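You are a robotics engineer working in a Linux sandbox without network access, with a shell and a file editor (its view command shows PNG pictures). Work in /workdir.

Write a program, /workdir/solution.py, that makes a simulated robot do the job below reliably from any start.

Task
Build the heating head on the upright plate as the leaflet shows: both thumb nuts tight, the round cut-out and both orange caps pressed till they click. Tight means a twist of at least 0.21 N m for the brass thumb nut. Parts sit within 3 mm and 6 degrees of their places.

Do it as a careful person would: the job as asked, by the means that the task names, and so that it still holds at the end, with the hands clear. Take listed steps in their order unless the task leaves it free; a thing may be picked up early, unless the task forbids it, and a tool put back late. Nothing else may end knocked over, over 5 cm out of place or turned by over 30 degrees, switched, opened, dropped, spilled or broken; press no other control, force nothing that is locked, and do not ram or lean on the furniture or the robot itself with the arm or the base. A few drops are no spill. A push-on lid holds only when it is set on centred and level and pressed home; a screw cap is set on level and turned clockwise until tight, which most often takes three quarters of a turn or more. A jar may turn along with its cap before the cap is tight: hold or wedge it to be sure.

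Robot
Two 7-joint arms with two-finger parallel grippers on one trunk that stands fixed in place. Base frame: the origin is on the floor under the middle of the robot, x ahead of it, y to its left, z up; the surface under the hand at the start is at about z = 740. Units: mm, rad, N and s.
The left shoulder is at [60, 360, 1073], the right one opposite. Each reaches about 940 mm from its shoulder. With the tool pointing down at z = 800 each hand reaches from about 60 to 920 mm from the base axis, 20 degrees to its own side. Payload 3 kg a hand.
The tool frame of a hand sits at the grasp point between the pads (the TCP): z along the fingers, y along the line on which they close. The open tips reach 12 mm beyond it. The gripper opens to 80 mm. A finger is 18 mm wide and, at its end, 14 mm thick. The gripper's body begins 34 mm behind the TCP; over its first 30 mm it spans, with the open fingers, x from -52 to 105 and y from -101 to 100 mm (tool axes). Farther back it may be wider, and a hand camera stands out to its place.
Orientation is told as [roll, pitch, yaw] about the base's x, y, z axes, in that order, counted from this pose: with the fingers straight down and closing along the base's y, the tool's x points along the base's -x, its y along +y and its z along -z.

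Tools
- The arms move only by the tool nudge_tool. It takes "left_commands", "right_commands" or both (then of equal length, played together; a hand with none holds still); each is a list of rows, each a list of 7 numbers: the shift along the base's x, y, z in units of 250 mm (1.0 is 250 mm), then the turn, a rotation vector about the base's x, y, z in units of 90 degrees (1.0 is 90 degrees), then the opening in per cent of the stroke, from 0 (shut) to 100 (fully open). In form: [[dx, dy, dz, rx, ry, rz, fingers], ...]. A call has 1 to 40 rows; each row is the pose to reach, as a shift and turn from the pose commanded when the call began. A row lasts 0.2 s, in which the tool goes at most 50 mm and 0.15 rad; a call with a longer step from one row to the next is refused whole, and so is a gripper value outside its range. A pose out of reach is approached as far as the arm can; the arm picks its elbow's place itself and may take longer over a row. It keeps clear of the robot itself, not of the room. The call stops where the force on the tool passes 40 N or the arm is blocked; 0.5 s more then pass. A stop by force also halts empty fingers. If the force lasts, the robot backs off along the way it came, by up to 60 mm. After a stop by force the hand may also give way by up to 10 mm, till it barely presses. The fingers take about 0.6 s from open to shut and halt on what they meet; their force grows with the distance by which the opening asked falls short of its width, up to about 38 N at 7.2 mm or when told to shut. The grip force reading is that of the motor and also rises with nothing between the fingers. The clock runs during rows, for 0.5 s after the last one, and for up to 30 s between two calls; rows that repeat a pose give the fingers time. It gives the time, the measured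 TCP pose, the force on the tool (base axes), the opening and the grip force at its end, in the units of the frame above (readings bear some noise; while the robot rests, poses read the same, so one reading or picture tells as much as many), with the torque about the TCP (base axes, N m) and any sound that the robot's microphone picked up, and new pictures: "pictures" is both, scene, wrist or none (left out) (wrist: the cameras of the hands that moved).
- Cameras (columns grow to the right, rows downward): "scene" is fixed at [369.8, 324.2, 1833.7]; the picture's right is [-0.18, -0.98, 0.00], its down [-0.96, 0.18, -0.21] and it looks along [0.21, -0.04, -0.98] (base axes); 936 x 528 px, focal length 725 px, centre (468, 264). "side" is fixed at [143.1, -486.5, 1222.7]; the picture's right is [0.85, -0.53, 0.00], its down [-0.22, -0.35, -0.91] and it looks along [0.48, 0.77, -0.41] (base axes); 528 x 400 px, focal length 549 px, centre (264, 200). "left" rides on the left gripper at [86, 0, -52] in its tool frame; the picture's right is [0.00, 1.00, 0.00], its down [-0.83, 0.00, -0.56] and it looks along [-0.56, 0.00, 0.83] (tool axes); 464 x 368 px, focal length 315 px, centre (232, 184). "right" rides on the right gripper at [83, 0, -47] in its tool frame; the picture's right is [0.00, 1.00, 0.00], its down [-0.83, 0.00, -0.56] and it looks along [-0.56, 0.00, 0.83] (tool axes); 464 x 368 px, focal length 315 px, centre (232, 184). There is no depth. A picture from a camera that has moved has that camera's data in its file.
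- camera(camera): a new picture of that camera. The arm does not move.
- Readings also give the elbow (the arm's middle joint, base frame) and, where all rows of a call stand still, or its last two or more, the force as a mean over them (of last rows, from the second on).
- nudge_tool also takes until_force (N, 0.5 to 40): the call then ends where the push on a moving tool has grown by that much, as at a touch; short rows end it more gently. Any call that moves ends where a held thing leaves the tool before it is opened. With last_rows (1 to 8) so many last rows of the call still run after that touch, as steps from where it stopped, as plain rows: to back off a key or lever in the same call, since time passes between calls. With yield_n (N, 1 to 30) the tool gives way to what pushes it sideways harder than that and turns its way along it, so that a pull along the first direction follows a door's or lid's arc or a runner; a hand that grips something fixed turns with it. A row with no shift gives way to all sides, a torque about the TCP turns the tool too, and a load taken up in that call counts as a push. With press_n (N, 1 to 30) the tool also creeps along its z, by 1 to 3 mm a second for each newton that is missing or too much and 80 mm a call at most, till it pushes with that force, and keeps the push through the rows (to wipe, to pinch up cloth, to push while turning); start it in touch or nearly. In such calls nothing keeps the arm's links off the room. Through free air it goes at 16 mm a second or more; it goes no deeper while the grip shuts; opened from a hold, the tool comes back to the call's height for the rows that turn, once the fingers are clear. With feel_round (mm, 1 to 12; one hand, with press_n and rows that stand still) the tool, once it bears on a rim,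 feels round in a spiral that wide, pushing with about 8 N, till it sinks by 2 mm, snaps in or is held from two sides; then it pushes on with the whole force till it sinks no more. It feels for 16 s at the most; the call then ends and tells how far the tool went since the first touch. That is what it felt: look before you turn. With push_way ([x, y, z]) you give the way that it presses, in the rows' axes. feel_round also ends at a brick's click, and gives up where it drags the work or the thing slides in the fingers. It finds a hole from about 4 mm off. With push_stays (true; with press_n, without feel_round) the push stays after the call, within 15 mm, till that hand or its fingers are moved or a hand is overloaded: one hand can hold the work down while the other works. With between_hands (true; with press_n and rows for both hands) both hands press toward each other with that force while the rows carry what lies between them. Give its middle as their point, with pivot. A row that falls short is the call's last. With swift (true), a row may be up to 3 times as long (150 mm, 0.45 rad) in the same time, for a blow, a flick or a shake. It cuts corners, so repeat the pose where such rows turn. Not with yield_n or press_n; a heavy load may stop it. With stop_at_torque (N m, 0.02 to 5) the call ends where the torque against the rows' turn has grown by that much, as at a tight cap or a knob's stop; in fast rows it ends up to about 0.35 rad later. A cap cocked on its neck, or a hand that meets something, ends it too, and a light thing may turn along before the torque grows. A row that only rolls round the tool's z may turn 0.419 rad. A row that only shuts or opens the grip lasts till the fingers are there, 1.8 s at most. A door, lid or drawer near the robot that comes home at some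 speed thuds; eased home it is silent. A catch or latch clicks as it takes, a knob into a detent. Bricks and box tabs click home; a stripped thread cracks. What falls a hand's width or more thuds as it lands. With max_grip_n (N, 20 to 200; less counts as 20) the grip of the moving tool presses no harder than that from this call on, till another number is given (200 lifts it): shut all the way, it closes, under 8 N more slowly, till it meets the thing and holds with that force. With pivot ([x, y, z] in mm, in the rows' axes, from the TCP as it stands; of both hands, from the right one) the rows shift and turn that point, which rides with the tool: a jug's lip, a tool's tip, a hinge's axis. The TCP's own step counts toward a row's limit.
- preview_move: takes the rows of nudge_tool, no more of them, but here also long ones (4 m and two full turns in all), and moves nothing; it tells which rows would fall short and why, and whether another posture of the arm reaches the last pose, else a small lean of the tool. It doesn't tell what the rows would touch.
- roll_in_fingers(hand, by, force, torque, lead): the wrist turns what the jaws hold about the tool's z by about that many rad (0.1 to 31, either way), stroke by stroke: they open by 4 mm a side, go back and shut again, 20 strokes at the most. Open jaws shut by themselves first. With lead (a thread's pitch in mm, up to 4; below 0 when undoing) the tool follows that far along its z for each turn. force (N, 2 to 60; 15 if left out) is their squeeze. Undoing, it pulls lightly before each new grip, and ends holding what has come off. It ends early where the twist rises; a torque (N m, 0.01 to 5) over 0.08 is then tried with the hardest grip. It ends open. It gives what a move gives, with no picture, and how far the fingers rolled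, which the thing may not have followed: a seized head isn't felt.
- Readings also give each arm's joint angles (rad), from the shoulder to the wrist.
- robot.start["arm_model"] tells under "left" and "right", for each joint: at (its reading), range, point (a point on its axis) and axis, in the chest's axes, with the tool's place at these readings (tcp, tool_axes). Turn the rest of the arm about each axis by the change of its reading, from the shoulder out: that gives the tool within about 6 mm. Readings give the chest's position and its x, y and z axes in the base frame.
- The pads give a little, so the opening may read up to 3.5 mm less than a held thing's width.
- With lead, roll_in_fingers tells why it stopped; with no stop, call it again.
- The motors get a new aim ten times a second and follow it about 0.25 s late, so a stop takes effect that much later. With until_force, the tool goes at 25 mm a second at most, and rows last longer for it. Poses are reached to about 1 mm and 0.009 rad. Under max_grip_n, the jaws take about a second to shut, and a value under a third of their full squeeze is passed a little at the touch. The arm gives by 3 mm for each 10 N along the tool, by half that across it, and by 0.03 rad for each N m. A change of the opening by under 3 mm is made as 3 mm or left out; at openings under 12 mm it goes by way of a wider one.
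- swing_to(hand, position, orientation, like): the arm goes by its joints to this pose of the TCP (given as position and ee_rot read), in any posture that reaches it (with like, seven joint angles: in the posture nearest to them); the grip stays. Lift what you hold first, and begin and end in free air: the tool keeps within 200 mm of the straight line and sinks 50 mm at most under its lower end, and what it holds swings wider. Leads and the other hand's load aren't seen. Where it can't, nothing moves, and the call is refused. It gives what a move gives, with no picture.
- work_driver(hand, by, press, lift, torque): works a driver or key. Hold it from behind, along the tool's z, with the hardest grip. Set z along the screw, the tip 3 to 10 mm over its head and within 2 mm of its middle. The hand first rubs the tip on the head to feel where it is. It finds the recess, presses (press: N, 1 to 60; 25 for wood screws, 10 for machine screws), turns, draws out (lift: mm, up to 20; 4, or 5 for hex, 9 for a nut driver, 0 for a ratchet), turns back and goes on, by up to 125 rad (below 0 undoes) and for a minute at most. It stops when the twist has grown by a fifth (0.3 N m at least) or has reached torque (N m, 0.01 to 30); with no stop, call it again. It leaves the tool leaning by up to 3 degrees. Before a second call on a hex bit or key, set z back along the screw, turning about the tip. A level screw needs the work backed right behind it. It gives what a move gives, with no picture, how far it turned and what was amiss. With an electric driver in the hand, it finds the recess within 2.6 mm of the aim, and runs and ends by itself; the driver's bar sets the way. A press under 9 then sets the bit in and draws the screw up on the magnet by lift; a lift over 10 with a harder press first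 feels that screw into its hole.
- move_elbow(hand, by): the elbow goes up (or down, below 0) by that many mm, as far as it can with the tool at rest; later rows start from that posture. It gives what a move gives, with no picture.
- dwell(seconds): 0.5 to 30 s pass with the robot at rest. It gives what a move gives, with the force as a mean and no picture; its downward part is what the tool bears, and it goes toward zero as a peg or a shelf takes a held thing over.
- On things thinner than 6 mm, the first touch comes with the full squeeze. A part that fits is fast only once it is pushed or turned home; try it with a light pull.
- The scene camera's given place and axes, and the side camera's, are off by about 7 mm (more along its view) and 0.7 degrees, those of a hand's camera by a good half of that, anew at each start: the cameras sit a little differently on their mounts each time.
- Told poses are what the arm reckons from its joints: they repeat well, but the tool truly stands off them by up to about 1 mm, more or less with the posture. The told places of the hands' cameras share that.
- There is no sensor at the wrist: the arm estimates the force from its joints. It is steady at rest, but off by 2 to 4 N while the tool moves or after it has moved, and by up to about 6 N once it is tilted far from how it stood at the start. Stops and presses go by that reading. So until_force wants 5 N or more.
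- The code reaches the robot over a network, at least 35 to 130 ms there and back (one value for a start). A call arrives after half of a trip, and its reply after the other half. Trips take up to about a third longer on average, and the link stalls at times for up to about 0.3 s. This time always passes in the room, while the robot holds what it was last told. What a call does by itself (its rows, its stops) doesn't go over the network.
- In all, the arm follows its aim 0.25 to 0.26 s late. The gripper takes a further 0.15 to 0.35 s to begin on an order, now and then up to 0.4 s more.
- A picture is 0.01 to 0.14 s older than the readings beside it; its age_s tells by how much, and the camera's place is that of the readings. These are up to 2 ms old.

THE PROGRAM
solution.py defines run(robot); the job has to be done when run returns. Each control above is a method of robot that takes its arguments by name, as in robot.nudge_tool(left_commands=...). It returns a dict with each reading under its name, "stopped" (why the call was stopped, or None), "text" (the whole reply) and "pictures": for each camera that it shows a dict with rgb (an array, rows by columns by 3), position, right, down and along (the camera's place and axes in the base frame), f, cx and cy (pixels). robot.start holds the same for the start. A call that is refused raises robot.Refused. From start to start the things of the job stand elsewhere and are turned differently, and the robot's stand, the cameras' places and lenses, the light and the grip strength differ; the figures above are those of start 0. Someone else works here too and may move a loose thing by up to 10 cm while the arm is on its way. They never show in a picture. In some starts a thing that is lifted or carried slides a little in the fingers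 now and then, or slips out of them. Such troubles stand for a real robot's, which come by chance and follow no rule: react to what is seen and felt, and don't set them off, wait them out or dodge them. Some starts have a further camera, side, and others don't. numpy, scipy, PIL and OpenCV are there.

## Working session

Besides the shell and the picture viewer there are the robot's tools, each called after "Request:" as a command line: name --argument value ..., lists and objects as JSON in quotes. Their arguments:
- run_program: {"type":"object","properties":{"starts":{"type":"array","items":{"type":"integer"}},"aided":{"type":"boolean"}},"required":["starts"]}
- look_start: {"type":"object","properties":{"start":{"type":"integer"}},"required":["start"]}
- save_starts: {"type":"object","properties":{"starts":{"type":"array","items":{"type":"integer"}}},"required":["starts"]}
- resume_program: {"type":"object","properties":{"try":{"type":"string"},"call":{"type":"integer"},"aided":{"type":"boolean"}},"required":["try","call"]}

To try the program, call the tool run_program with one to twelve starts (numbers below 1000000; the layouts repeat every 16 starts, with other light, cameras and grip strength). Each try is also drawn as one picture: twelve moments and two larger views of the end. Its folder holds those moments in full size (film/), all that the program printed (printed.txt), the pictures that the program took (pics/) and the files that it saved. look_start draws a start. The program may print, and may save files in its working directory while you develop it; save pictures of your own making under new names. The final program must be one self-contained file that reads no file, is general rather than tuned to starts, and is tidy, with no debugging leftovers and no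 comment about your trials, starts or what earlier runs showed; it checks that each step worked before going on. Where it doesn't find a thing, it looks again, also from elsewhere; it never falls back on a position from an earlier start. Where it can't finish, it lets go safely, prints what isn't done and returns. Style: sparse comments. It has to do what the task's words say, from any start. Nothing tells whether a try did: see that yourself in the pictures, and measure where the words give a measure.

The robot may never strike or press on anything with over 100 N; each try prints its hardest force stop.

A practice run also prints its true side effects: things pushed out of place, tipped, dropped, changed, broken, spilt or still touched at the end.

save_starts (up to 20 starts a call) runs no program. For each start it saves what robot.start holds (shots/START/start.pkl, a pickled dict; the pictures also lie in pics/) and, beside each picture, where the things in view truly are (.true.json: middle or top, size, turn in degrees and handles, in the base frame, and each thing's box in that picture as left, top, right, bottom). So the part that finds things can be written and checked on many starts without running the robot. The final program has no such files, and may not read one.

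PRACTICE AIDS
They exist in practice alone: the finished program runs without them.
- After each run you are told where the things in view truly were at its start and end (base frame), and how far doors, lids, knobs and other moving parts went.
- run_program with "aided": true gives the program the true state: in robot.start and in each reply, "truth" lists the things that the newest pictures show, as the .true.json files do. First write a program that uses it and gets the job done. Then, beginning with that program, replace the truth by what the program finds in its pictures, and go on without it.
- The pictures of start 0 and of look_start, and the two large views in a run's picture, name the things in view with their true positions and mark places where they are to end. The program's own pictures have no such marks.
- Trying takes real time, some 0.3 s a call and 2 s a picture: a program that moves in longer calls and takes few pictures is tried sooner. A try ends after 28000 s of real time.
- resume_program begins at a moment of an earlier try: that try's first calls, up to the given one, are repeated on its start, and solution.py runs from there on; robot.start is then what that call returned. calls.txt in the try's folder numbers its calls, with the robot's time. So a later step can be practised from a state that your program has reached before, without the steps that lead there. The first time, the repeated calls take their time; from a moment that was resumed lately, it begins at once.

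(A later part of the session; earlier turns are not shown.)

```bash
cd /workdir; cat src/a_shapes.py; cat src/b_arm.py
```

```text
"""Builds the heating head on the upright plate with the left arm.

A small segmentation network labels the hand camera's pictures, shape models are fitted to
those labels, and each part is picked and placed along collision-checked moves.
Units are mm, rad and N; a pose is a 4x4 matrix in the base frame.
"""
import base64
import itertools
import lzma

import cv2
import numpy as np
from scipy import ndimage
from scipy.spatial.transform import Rotation

cv2.setNumThreads(1)

# ---------------------------------------------------------------- poses

X, Y, Z = np.eye(3)
DEG = np.pi / 180


def pose(position=(0, 0, 0), rotation=None):
    result = np.eye(4)
    result[:3, 3] = position
    if rotation is not None:
        result[:3, :3] = rotation
    return result


def shift(x=0.0, y=0.0, z=0.0):
    return pose((x, y, z))


def spin(vector):
    return cv2.Rodrigues(np.asarray(vector, float))[0]


def turn(axis, angle):
    return pose(rotation=spin(np.multiply(axis, angle)))


def rotvec(matrix):
    return Rotation.from_matrix(matrix[:3, :3]).as_rotvec()


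def inverse(frame):
    back = frame[:3, :3].T
    return pose(-back @ frame[:3, 3], back)


def apply(frame, points):
    return np.asarray(points) @ frame[:3, :3].T + frame[:3, 3]


def norm(vector):
    return float(np.linalg.norm(vector))


def unit(vector):
    return np.asarray(vector, float) / max(norm(vector), 1e-9)


def angle_between(a, b):
    return float(np.arccos(np.clip(unit(a) @ unit(b), -1, 1)))


def wrap(angle):
    return (angle + np.pi) % (2 * np.pi) - np.pi


def heading(vector):
    return float(np.arctan2(vector[1], vector[0]))


# ---------------------------------------------------------------- shapes

CLASSES = ("background rubber base plate rod wood tube link sensor bead spacer shield pad "
           "flange tag washer nut cutout bush cap leaflet clutter").split()
SIDE, FACE, MARK = range(3)
STUD, WELL, PIN = 56.0, 37.0, 19.0


class Mesh:
    """Triangles, each labelled with a class and with the kind of surface that it is."""

    def __init__(self, triangles, labels):
        self.triangles = np.asarray(triangles, float).reshape(-1, 3, 3)
        self.labels = np.broadcast_to(labels, len(self.triangles))

    def __add__(self, other):
        return join([self, other])

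    def at(self, frame):
        return Mesh(apply(frame, self.triangles), self.labels)


def join(meshes):
    return Mesh(np.concatenate([m.triangles for m in meshes]), np.concatenate([m.labels for m in meshes]))


def label(name, kind):
    return CLASSES.index(name) * 3 + kind


def band(lower, upper, name, kind):
    """The surface between two closed loops that run counterclockwise about z."""
    lower_next, upper_next = np.roll(lower, -1, 0), np.roll(upper, -1, 0)
    triangles = np.concatenate([np.stack([lower, lower_next, upper_next], 1),
                                np.stack([lower, upper_next, upper], 1)])
    area = np.cross(triangles[:, 1] - triangles[:, 0], triangles[:, 2] - triangles[:, 0])
    return Mesh(triangles[np.abs(area).sum(1) > 1e-6], label(name, kind))


def loop(outline, z):
    return np.column_stack([outline, np.full(len(outline), z)])


def circle(radius, count=24):
    angles = np.arange(count) * 2 * np.pi / count
    return np.column_stack([np.cos(angles), np.sin(angles)]) * radius * (1.006 if count == 24 else 1)


def rectangle(x, y, corner=0.0):
    signs = np.array([(1, 1), (-1, 1), (-1, -1), (1, -1)])
    if not corner:
        return signs * (x, y)
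    angles = (np.arange(4)[:, None] + np.linspace(0, 1, 5)) * np.pi / 2
    arcs = np.stack([np.cos(angles), np.sin(angles)], -1) * corner
    return (arcs + signs[:, None] * (x - corner, y - corner)).reshape(-1, 2)


def lid(outline, z, name, kind, up=True):
    rim, centre = loop(outline, z), loop(outline * 0 + outline.mean(0), z)
    return band(rim, centre, name, kind) if up else band(centre, rim, name, kind)


def prism(outline, low, high, name, ends=FACE):
    return (band(loop(outline, low), loop(outline, high), name, SIDE)
            + lid(outline, high, name, ends) + lid(outline, low, name, ends, False))


def lathe(name, profile, marks=(), count=24):
    """A turned shape from (radius, z) points; marks are the numbers of its marked segments."""
    return join([band(loop(circle(r0, count), z0), loop(circle(r1, count), z1), name,
                      MARK if i in marks else FACE if z0 == z1 else SIDE)
                 for i, ((r0, z0), (r1, z1)) in enumerate(zip(profile, profile[1:]))])


def sleeve(name, radius, height, bore, chamfer):
    return lathe(name, [(0, 0), (bore, 0), (radius - chamfer, 0), (radius, chamfer), (radius, height - chamfer),
                        (radius - chamfer, height), (bore, height), (0, height)], (0, 6))


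def openings(name, holes, low, high):
    return join([lid(circle(radius) + (0, y), z, name, MARK, up)
                 for y, radius in holes for z, up in ((high + 0.05, True), (low - 0.05, False)) if np.isfinite(z)])


def four_holes(outer, inner):
    return [(-STUD, outer), (-PIN, inner), (PIN, inner), (STUD, outer)]


def rod(radius, low, high, tip):
    return lathe("rod", [(radius, low), (radius, high - tip), (radius - 0.5 * tip, high), (0, high + 0.01)], count=12)


def element_mesh():
    angles = np.linspace(0, np.pi, 9)
    spokes = np.column_stack([0 * angles, -np.cos(angles), -np.sin(angles)])
    spokes = np.vstack([spokes[:1], spokes, spokes[-1:]])
    centres = spokes * PIN + (0, 0, PIN + 4)
    centres[[0, -1], 2] = 64
    section = circle(3.95, 12)
    rings = [c + section[:, :1] * X - section[:, 1:] * s for c, s in zip(centres, spokes)]
    pieces = [band(b, a, "tube", SIDE) for a, b in zip(rings, rings[1:])]
    for y in (-PIN, PIN):
        pieces += [lid(section + (0, y), 64, "tube", SIDE), rod(2, 64, 120, 2).at(shift(y=y))]
    return join(pieces)


def tag_mesh():
    ring = circle(8)
    blade = np.vstack([ring[18:], ring[:7], [(-19, 8), (-19, -8)]])
    return (prism(blade, 0, 1.8, "tag") + openings("tag", [(0, 3.4)], 0, 1.8)
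            + prism(rectangle(5, 6, 2.5), -38, -19, "tag", SIDE).at(shift(z=5) @ turn(Y, 90 * DEG)))


def plate_mesh():
    """The origin lies in the middle of the top; the red dot faces -x and lies towards +y."""
    dot = lid(circle(7), 0, "plate", MARK).at(shift(-11.05, WELL, -14) @ turn(Y, -90 * DEG))
    return join([prism(rectangle(11, 70), -74, 0, "plate"), dot,
                 openings("plate", [(-WELL, 3.5), (WELL, 4)], -np.inf, 0),
                 lid(rectangle(4.5, 23.5, 3), 0.05, "plate", MARK),
                 rod(2.95, 0, 48, 1.2).at(shift(y=STUD)), rod(2.95, 0, 48, 1.2).at(shift(y=-STUD))])


def holder_mesh():
    return prism(rectangle(21.5, 80.5), 10, 40, "plate") + prism(rectangle(45, 95), 0, 10, "base")


def board_mesh():
    pieces = [prism(rectangle(48, 84), 0, 8, "wood"), prism(rectangle(4, 5) + (8, 50), 8, 16, "wood", SIDE)]
    pieces += [prism(circle(2, 8) + (-28, y), 8, 13, "rod", SIDE) for y in (-66, -22, 22, 66)]
    for y in (-50, 50):
        pieces += [prism(circle(5, 12) + (26, y), 8, 16, "wood", SIDE),
                   prism(circle(2, 8) + (26, y), 16, 21, "rod", SIDE)]
    return join(pieces)


def rack_mesh():
    holes = openings("wood", [(-62, 4.8), (-22, 4.8), (22, 3.8), (62, 3.4)], -np.inf, 34).at(shift(-28))
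    return prism(rectangle(48, 80), 0, 34, "wood") + holes + lid(rectangle(4.7, 24) + (30, 0), 34.05, "wood", MARK)


MESHES = {
    "plate": plate_mesh(), "holder": holder_mesh(), "rack": rack_mesh(), "board": board_mesh(),
    "leaflet": prism(rectangle(148.5, 210), -3, 0, "leaflet", SIDE).at(shift(z=5) @ turn(Y, -60 * DEG) @ shift(148.5)),
    "element": element_mesh(), "tag": tag_mesh(),
    "link": lathe("link", [(0, 0), (2.7, 0.01), (3.5, 0.8), (3.5, 22), (6.5, 22.01), (6.5, 36.2), (5.7, 37), (0, 37)]),
    "sensor": lathe("sensor", [(0, 0), (2.2, 0.01), (3, 1), (3, 30)])
    + lathe("sensor", [(0, 30), (6.7, 30.01), (6.7, 41.7), (5.7, 42.5), (0, 42.51)], count=6)
    + lathe("sensor", [(3.9, 42.5), (3.9, 45.3), (3.3, 46), (0, 46)], (0, 1, 2)),
    "bead": sleeve("bead", 7.5, 13, 3.4, 0.7),
    "spacer": sleeve("spacer", 8, 18, 4.4, 0.7),
    "washer": sleeve("washer", 7.9, 1.8, 3.4, 0.2),
    "nut": lathe("nut", [(0, 0), (3.7, 0), (7, 0), (7, 5), (13.3, 5), (14, 5.7), (14, 14.3), (13.3, 15),
                         (3.7, 15), (0, 15)], (0, 8)),
    "cutout": lathe("cutout", [(0, 0), (7.2, 0), (8, 0.8), (8, 6), (8, 16.1), (7.3, 16.8), (2.5, 16.8), (2.5, 19.8),
                               (0, 19.81)], (0, 1, 2)),
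    "bush": lathe("bush", [(0, 0), (3, 0), (4.5, 0), (4.5, 8), (7.5, 8), (7.5, 18.3), (6.8, 19), (3.4, 19),
                           (0, 19)], (0, 7)),
    "cap": lathe("cap", [(0, 0), (3.2, 0), (6.5, 0), (6.5, 14), (4.7, 16), (0, 16)], (0,)),
    "shield": prism(rectangle(26.5, 74), 10, 12, "shield") + openings("shield", four_holes(3.5, 5.4), 10, 12)
    + join([prism(rectangle(1, 74) + (x, 0), 0, 10, "shield", SIDE) for x in (-25.5, 25.5)]),
    "pad": prism(rectangle(22, 72, 3), 0, 10, "pad") + openings("pad", four_holes(3.5, 5.4), 0, 10),
    "flange": prism(rectangle(25, 74, 6), 0, 10, "flange") + openings("flange", four_holes(3.5, 5.4), 0, 10)
    + openings("flange", [(0, 8.4)], -np.inf, 10)
    + join([prism(rectangle(21, 1) + (0, y), 10, 13, "flange", SIDE) for y in (-66.5, -45.5, 45.5, 66.5)]),
}


def finger_mesh():
    """The finger on the +y side of the tool frame, with the jaws shut."""
    across = turn(X, -90 * DEG)
    rubber = prism(rectangle(9, 9.2, 2.5) + (0, -2.9), 0, 7.6, "rubber", SIDE).at(across)
    tip = prism(rectangle(8.7, 9.2, 2.5) + (0, -2.9), 7.6, 12, "background", SIDE).at(across)
    knee, root = rectangle(8.7, 2.5) + (0, 10.1), rectangle(10.5, 4.5) + (0, 21)
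    return rubber + tip + band(loop(root, -26), loop(knee, -6.3), "background", SIDE)


FINGER = finger_mesh()


def fingers(width):
    one = FINGER.at(shift(y=width / 2))
    return one + one.at(turn(Z, np.pi))


def expand(counts):
    """For runs of the given lengths: each item's run and its place in that run."""
    owner = np.repeat(np.arange(len(counts)), counts)
    return owner, np.arange(len(owner)) - (np.cumsum(counts) - counts)[owner]


def rasterize(triangles, focal, centre, size):
    """Per pixel, the number of the nearest triangle (-1 for none) and its inverse depth."""
    width, height = size
    ids = np.flatnonzero(triangles[:, :, 2].min(1) > 5)
    near = 1 / triangles[ids, :, 2]
    u = triangles[ids, :, 0] * near * focal + centre[0]
    v = triangles[ids, :, 1] * near * focal + centre[1]
    a, b = np.roll(v, 1, 1) - np.roll(v, -1, 1), np.roll(u, -1, 1) - np.roll(u, 1, 1)
    c = np.roll(u, 1, 1) * np.roll(v, -1, 1) - np.roll(u, -1, 1) * np.roll(v, 1, 1)
    area = c.sum(1)
    top, bottom = np.ceil(v.min(1)).clip(0, height), np.floor(v.max(1)).clip(-1, height - 1)
    keep = (area > 1e-6) & (bottom >= top) & (u.max(1) >= 0) & (u.min(1) < width)
    ids, near, a, b, c, area, top, bottom = (item[keep] for item in (ids, near, a, b, c, area, top, bottom))
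    owner, row = expand((bottom - top + 1).astype(int))
    y = top[owner] + row
    slope, offset = a[owner], b[owner] * y[:, None] + c[owner]
    cut = -offset / np.where(np.abs(slope) > 1e-9, slope, 1)
    left = np.ceil(np.where(slope > 1e-9, cut, 0).max(1)).clip(0, width)
    right = np.floor(np.where(slope < -1e-9, cut, width).min(1)).clip(-1, width - 1)
    weight = (near / area[:, None])[owner] * 2.0 ** 30
    step = (slope * weight).sum(1)
    first = step * left + (offset * weight).sum(1)
    span, column = expand((right - left + 1).clip(0).astype(int))
    keys = (first[span] + step[span] * column).astype(np.int64) << 20 | (ids[owner] + 1)[span]
    buffer = np.zeros(width * height, np.int64)
    np.maximum.at(buffer, (y * width + left).astype(int)[span] + column, keys)
    buffer = buffer.reshape(height, width)
    return (buffer & 0xFFFFF) - 1, (buffer >> 20) / 2.0 ** 30


# ---------------------------------------------------------------- arm

DOWN = pose(rotation=np.diag([-1.0, 1.0, -1.0]))
FULL_OPENING, TIP = 80.0, 12.0


def tool_pose(position, yaw=0.0, pitch=0.0, roll=0.0):
    """With the fingers down the camera lies towards -x; a positive pitch raises it."""
    return pose(position) @ turn(Z, yaw) @ turn(Y, pitch) @ turn(X, roll) @ DOWN


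def blend(start, end, share):
    between = spin(rotvec(end @ inverse(start)) * share) @ start[:3, :3]
    return pose(start[:3, 3] + (end[:3, 3] - start[:3, 3]) * share, between)


def gap(start, end):
    return norm(end[:3, 3] - start[:3, 3]), norm(rotvec(end @ inverse(start)))


class Kinematics:
    def __init__(self, model, chest):
        self.zero = np.array(model["at"])
        self.axes = np.array([unit(axis) for axis in model["axis"]]) @ chest[:3, :3].T
        self.points = apply(chest, model["point"])
        self.tool = chest @ pose(model["tcp"], Rotation.from_matrix(np.transpose(model["tool_axes"])).as_matrix())
        self.low, self.high = np.transpose(model["range"])

    def forward(self, joints):
        """For rows of joint angles: the tool poses, and each joint's axis and a point on it."""
        frame = np.tile(np.eye(4), (len(joints), 1, 1))
        axes, points = np.empty((2, len(joints), 7, 3))
        for i, (axis, point) in enumerate(zip(self.axes, self.points)):
            axes[:, i], points[:, i] = frame[:, :3, :3] @ axis, frame[:, :3, :3] @ point + frame[:, :3, 3]
            step = np.tile(np.eye(4), (len(joints), 1, 1))
            step[:, :3, :3] = Rotation.from_rotvec(np.outer(joints[:, i] - self.zero[i], axis)).as_matrix()
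            step[:, :3, 3] = point - step[:, :3, :3] @ point
            frame = frame @ step
        return frame @ self.tool, axes, points

    def solve(self, targets):
        """Elbow-up postures for these tool poses, and each one's distance from trouble in rad."""
        targets = np.reshape(targets, (-1, 4, 4))
        offset = targets[:, :3, 3] - 200 * targets[:, :3, 2] - self.points[0]
        azimuth = np.arctan2(offset[:, 1], offset[:, 0])
        yaw = np.arctan2(-targets[:, 0, 1], targets[:, 1, 1])
        middle = (self.low[6] + self.high[6]) / 2
        joints = np.tile([0.0, 0.2, 0.0, 1.7, 0.0, 1.2, 0.0], (len(targets), 1))
        joints[:, 0], joints[:, 6] = -azimuth, wrap(yaw - azimuth - middle) + middle
        ease = np.array([1, 1, 0.15, 1, 1, 1, 1])
        for _ in range(20):
            frames, axes, points = self.forward(joints)
            turned = Rotation.from_matrix(targets[:, :3, :3] @ frames[:, :3, :3].transpose(0, 2, 1))
            error = np.hstack([(targets[:, :3, 3] - frames[:, :3, 3]) / 400, turned.as_rotvec()])
            slopes = np.dstack([np.cross(axes, frames[:, None, :3, 3] - points) / 400, axes]) * ease[:, None]
            normal = slopes.transpose(0, 2, 1) @ slopes + 1e-3 * np.eye(6)
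            step = ease * (slopes @ np.linalg.solve(normal, error[..., None]))[..., 0]
            joints = np.clip(joints + step / np.abs(step / 0.5).max(1, keepdims=True).clip(1), self.low, self.high)
        room = np.minimum(joints - self.low, self.high - joints).min(1)
        room = np.min([room, joints[:, 3] - 0.55, joints[:, 5] - 0.1], 0)
        return joints, np.where(np.abs(error).max(1) < 3e-3, room, -1.0)


class Arm:
    def __init__(self, robot, side):
        self.robot, self.side, self.reading = robot, side, robot.start
        self.opening, self.aim = self.width, self.pose

    def read(self, name):
        return np.array(self.reading[f"{self.side}_{name}"], float)

    @property
    def pose(self):
        return pose(self.read("position"), Rotation.from_euler("xyz", self.read("ee_rot")).as_matrix()) @ DOWN

    @property
    def position(self):
        return self.read("position")

    @property
    def width(self):
        return float(self.read("width"))

    @property
    def force(self):
        return self.read("wrist_force")

    @property
    def joints(self):
        return self.read("joint angles")

    def call(self, control, **arguments):
        """Runs a control that leaves the tool at a place of its own choosing."""
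        self.reading = getattr(self.robot, control)(hand=self.side, **arguments)
        self.aim = self.pose
        return self.reading["text"]

    def play(self, poses, **options):
        """One call with a row for each pose; tells why it ended early, if it did."""
        percent = np.clip(100 * self.opening / FULL_OPENING, 0, 100)
        rows = [[*(p[:3, 3] - self.aim[:3, 3]) / 250, *rotvec(p @ inverse(self.aim)) / (np.pi / 2), percent]
                for p in poses]
        self.reading = self.robot.nudge_tool(**{f"{self.side}_commands": np.array(rows).tolist()}, **options)
        distance, angle = gap(self.pose, poses[-1])
        stopped = self.reading["stopped"]
        if stopped or "press_n" in options or "yield_n" in options:
            self.aim = self.pose
        elif distance > 1.3 + 0.3 * norm(self.force) or angle > 0.015:
            self.aim, stopped = self.pose, "off course"
        else:
            self.aim = blend(poses[-1], self.pose, 0.2 if norm(self.force) < 3 else 0)
        return stopped

    def move(self, *waypoints, step=40.0, rest=0, **options):
        """Straight lines through the waypoints; tells why the move ended early, if it did."""
        poses = [self.aim]
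        for end in waypoints:
            start = poses[-1]
            distance, angle = gap(start, end)
            count = int(max(1, np.ceil(distance / step), np.ceil(angle / 0.13)))
            poses += [blend(start, end, (i + 1) / count) for i in range(count)]
        poses = poses[1:] + poses[-1:] * rest
        for first in range(0, len(poses), 36):
            stopped = self.play(poses[first:first + 36], **options)
            if stopped:
                return stopped
        return None

    def grip(self, opening, **options):
        self.opening = opening
        self.play([self.aim] * 2, **options)
```

```bash
cd /workdir/dev; cat harness.py mech.py show.py seg.py lib.py; cat ../solution.py
```

```text
"""logging proxy for dev runs"""
import time,pickle,os,numpy as np,cv2
class Proxy:
    def __init__(s,robot,echo=False):
        s._r=robot; s.start=robot.start; s.Refused=robot.Refused; s.n=0; s.echo=echo; s.f=open('calls.log','w'); s.pk=open('log.pk','wb'); s.last=robot.start; s.t0=time.time()
        s.put(('start',{k:v for k,v in robot.start.items() if k!='pictures'}))
    def put(s,x): pickle.dump(x,s.pk); s.pk.flush()
    def note(s,*a):
        line=' '.join(str(np.round(x,2).tolist()) if isinstance(x,(np.ndarray,float,np.floating)) else str(x) for x in a)
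        s.f.write('# '+line+'\n'); s.f.flush()
        if s.echo: print('#',line)
    def __getattr__(s,name):
        fn=getattr(s._r,name)
        def call(**kw):
            s.n+=1
            try: o=fn(**kw)
            except s.Refused as e: s.note('REFUSED',name,str(e)[:300]); raise
            if name=='camera':
                for k,p in o['pictures'].items():
                    q={a:b for a,b in p.items() if a!='rgb'}; q['png']=cv2.imencode('.png',p['rgb'][...,::-1])[1].tobytes(); q.update(n=s.n,side=k,last={a:b for a,b in s.last.items() if a not in('pictures','text','arm_model')}); s.put(('pic',q))
                line=f'{s.n} camera {kw.get("camera")}'
            else:
                side='right' if 'right_commands' in kw or kw.get('hand')=='right' else 'left'; rows=kw.get(side+'_commands')
                if 'left_position' in o: s.last=o
                R=lambda k,d=1:' '.join(f'{x:.{d}f}' for x in np.atleast_1d(o.get(side+'_'+k,0)))
                opt=' '.join(f'{k}={np.round(v,2).tolist() if not isinstance(v,str) else v}' for k,v in kw.items() if not k.endswith('commands') and k not in('hand','like'))
                d=f'{len(rows)}r d=({" ".join(f"{x*250:.1f}" for x in rows[-1][:3])}) g={rows[-1][6]*.8:.1f}' if rows else name
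                extra=' | '.join(l for l in o['text'].split('\n') if l and not l.startswith(('t:','left_','right_','chest','left joints','right joints','truth')))
                line=f'{s.n} t={o.get("t",0):.0f} {side[0]} {d} {opt} -> ({R("position")}) rot({R("ee_rot",3)}) F({R("wrist_force")}) w={R("width")} gf={R("grasp_force",0)} {extra[:400]}'
                s.put(('call',dict(n=s.n,name=name,kw=kw,o={a:b for a,b in o.items() if a not in('pictures',)})))
            s.f.write(line+'\n'); s.f.flush()
            if s.echo: print(line)
            return o
        return call
def load(run):
    import glob
    f=open(glob.glob(f'/workdir/runs/{run}*/log.pk')[0],'rb'); out=[]
    while True:
        try: k,v=pickle.load(f)
        except Exception: return out
        if k=='pic': v['rgb']=cv2.imdecode(np.frombuffer(v.pop('png'),np.uint8),1)[...,::-1].copy()
        out.append((k,v))
def pics(run): return [v for k,v in load(run) if k=='pic']
import sys; sys.path.insert(0,'/workdir/dev')
from harness import Proxy
exec(open('/workdir/src/a_shapes.py').read()+open('/workdir/src/b_arm.py').read())
P=np.array([655.2,300.6,853.])
def setup(robot):
    global R,A,B
    R=Proxy(robot); A=Arm(R,'left'); B=Arm(R,'right'); return R,A,B
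def yawof(T):
    y=np.arctan2(-T[0,1],T[1,1]); return y-2*np.pi if y>2.2 else y
def hop(T,z=1000,A_=None):
    a=A_ or A; p=a.aim; up=p.copy(); up[2,3]=max(z,p[2,3]); over=T.copy(); over[2,3]=max(z,T[2,3]); way=[up]
    if abs(yawof(p)-yawof(T))>2.4: way.append(tool_pose((up[:3,3]+over[:3,3])/2,(yawof(p)+yawof(T))/2))
    a.move(*way,over)
    if a.move(T)=='off course': a.move(T)
def snap(tag='',cam='left'): R.note('pic',tag); R.camera(camera=cam)
def up(d,**kw): return A.move(shift(z=d)@A.aim,**kw)
def pick(pos,yaw,width,pitch=0,above=25,z=1000,force=200):
    T=tool_pose(pos,yaw*DEG,pitch*DEG); A.opening=width; hop(shift(z=above)@T,z); snap('above'); A.move(T,step=8); 
    A.grip(0,max_grip_n=force); up(30,step=8); snap('lifted')
def side(target,yaw=90,d=170):
    Rt=tool_pose((0,0,0),yaw*DEG,-35*DEG); T=Rt.copy(); T[:3,3]=np.array(target)-apply(Rt,np.array([86.35,0,-52.1])+np.array([-.562,0,.827])*d); B.move(T)

def place(T,depth,opening,z=1000,lift=40):
    hop(T,z); snap('over'); A.move(shift(z=-depth)@T,step=3,until_force=6); snap('down'); A.grip(opening); up(lift,step=10); snap('left')
import sys; sys.path.insert(0,'/workdir/dev')
from harness import *
from lib import sheet
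P=pics(sys.argv[1]); 
if len(sys.argv)>2: P=[p for p in P if eval(sys.argv[2],dict(n=p['n']))]
sc=float(sys.argv[3]) if len(sys.argv)>3 else .66
crop=len(sys.argv)>4
sheet([p['rgb'][140:,112:352] if crop and p['side']=='left' else p['rgb'] if p['side'] in('left','right') else p['rgb'][::-1,::-1] for p in P],'/workdir/v/a.png',cols=int(1860/((240 if crop else 464)*sc)),scale=sc,labels=[p['n'] for p in P])
import sys; sys.path.insert(0,'/workdir/dev')
from net import *
from synth import PAL
from lib import sheet, load
from harness import pics
def paint(P,rgb):
    p,k=predict(P,rgb); c=(p@PAL)*(k@np.array([.7,1,.35])*(1-p[...,[0,1,20,21]].sum(-1))+p[...,[0,1,20,21]].sum(-1))[...,None]
    return cv2.resize(c.astype('u1'),None,fx=2,fy=2)
if __name__=='__main__':
    P=pickle.load(open(sys.argv[1],'rb')); ims=eval(sys.argv[2]); sc=float(sys.argv[3]) if len(sys.argv)>3 else .66
    out=[]
    for p in ims: out+=[p['rgb'],paint(P,p['rgb'])]
    sheet(out,'../v/a.png',cols=int(1860/464/sc)//2*2,scale=sc)
import os, sys, time, pickle
import numpy as np, cv2
from scipy.spatial.transform import Rotation as Rot
R0 = np.diag([-1.0, 1.0, -1.0])
def toolR(rpy): return Rot.from_euler('xyz', rpy).as_matrix() @ R0
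CAM = np.array([86.5, 0, -51.0])
ALONG = np.array([-0.562, 0, 0.827])
LOG = []
class Arm:
    def __init__(s, robot, side):
        s.r, s.side = robot, side
        s.p = np.array(robot.start[side+'_position']); s.R = toolR(robot.start[side+'_ee_rot']); s.g = robot.start[side+'_width']/0.8
        s.o = robot.start
    def go(s, p=None, R=None, g=None, hold=0, step=45, verbose=False, **kw):
        p = s.p if p is None else np.array(p, float); R = s.R if R is None else R; g = s.g if g is None else g
        d = p - s.p; rv = Rot.from_matrix(R @ s.R.T).as_rotvec()
        n = int(max(1, np.ceil(np.linalg.norm(d)/step), np.ceil(np.linalg.norm(rv)/0.14)))
        rows = [list(d*(i/n)/250) + list(rv*(i/n)/(np.pi/2)) + [g] for i in list(range(1, n+1))+[n]*hold]
        t=time.time()
        o = s.r.nudge_tool(**{s.side+'_commands': rows}, **kw)
        s.p, s.R, s.g, s.o = p, R, g, o
        if o['stopped'] or np.linalg.norm(o[s.side+'_position']-p)>2.5 or Rot.from_matrix(toolR(o[s.side+'_ee_rot'])@R.T).magnitude()>.02:
            print('  resync', np.round(p), o[s.side+'_position'], o['text'][:150].split('\nt:')[0] if not o['text'].startswith('t:') else '')
            s.p = np.array(o[s.side+'_position']); s.R = toolR(o[s.side+'_ee_rot'])
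        if o['stopped'] or verbose:
            print(np.round(p,1), o[s.side+'_position'], o[s.side+'_ee_rot'], o[s.side+'_wrist_force'], o[s.side+'_width'], o['stopped'], o['t'], len(rows), round(time.time()-t,2))
        return o
    def snap(s, name):
        t=time.time()
        o = s.r.camera(camera=s.side)
        pic = dict(o['pictures'][s.side])
        ok, png = cv2.imencode('.png', pic.pop('rgb')[..., ::-1]); pic['png'] = png.tobytes()
        pic.update(name=name, side=s.side, cmd=(s.p.copy(), s.R.copy()), reading={k:v for k,v in o.items() if k not in('pictures','text')}, last={k:v for k,v in s.o.items() if k not in('pictures','text')})
        LOG.append(pic)
        return time.time()-t
    def view(s, target, dist, yaw, tilt=0.0):
        R = Rot.from_euler('z', np.radians(yaw)).as_matrix() @ toolR([0, np.radians(tilt), 0])
        return np.array(target, float) - R @ (ALONG*dist + CAM), R
    def hop(s, p, R, z=960):
        if np.linalg.norm(p[:2]-s.p[:2]) > 5 or not np.allclose(R, s.R, atol=.05):
            if s.p[2] < z: s.go([s.p[0], s.p[1], z])
            a = Rot.from_matrix(s.R @ R0).as_euler('ZYX')[0]; b = Rot.from_matrix(R @ R0).as_euler('ZYX')[0]
            if a > 2.1: a -= 2*np.pi
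            if b > 2.1: b -= 2*np.pi
            if abs(a-b) > 2.5: s.go(None, toolR([0, 0, (a+b)/2]))
            s.go([p[0], p[1], max(z, p[2])], R)
        return s.go(p, R, hold=1)
def dump(): pickle.dump(LOG, open('log.pkl', 'wb'))
def load(run):
    L = pickle.load(open(f'/workdir/runs/{run}/log.pkl', 'rb'))
    for p in L: p['rgb'] = cv2.imdecode(np.frombuffer(p['png'], np.uint8), 1)[..., ::-1].copy()
    return L
def sheet(ims, out, cols=4, scale=1, rot=True, labels=None):
    ims = [cv2.resize(np.ascontiguousarray(i[::-1, ::-1] if rot else i), None, fx=scale, fy=scale, interpolation=cv2.INTER_CUBIC) for i in ims]
    h = max(i.shape[0] for i in ims); w = max(i.shape[1] for i in ims)
    M = np.zeros((h*((len(ims)+cols-1)//cols), w*min(cols, len(ims)), 3), np.uint8)
    for k, i in enumerate(ims):
        if labels: cv2.putText(i, str(labels[k]), (3, i.shape[0]-5), 0, .45, (255, 0, 255), 1, cv2.LINE_AA)
        M[k//cols*h:k//cols*h+i.shape[0], k%cols*w:k%cols*w+i.shape[1]] = i
    cv2.imwrite(out, M[..., ::-1])
import sys; sys.path.insert(0,'/workdir/dev')
from mech import *
def run(robot):
    R,A,B=setup(robot)
    r=np.random.default_rng(int(abs(A.position[0]*10)))
    B.move(tool_pose((330,-420,1100)))
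    V=[(400,330,0,20),(420,690,0,20),(660,700,20,5),(640,700,-90,15),(740,540,-60,15),(620,500,0,5),(590,300,0,0),(710,330,0,15),(720,330,-90,10),(700,250,-135,10),
       (600,330,-90,0),(450,420,-60,0),(480,150,45,0),(600,200,80,0),(740,200,70,10),(700,80,0,5),(660,-40,-20,5),(600,0,65,10),(560,70,0,15),(430,-20,0,20)]
    for i,(x,y,yaw,pitch) in enumerate(V):
        A.opening=float(r.choice([80,80,r.uniform(0,80)]))
        T=tool_pose((x+r.normal(0,10),y+r.normal(0,15),r.uniform(975,1020)),(yaw+r.normal(0,5))*DEG,pitch*DEG)
        A.move(T,rest=2); R.camera(camera='left')
    A.move(tool_pose((450,-30,960),0,0)); 
    A.move(tool_pose((420,400,1000),0,0))
    for w in (80,60,40,20,8):
        A.grip(w); A.play([A.aim]*2); R.camera(camera='left')
```

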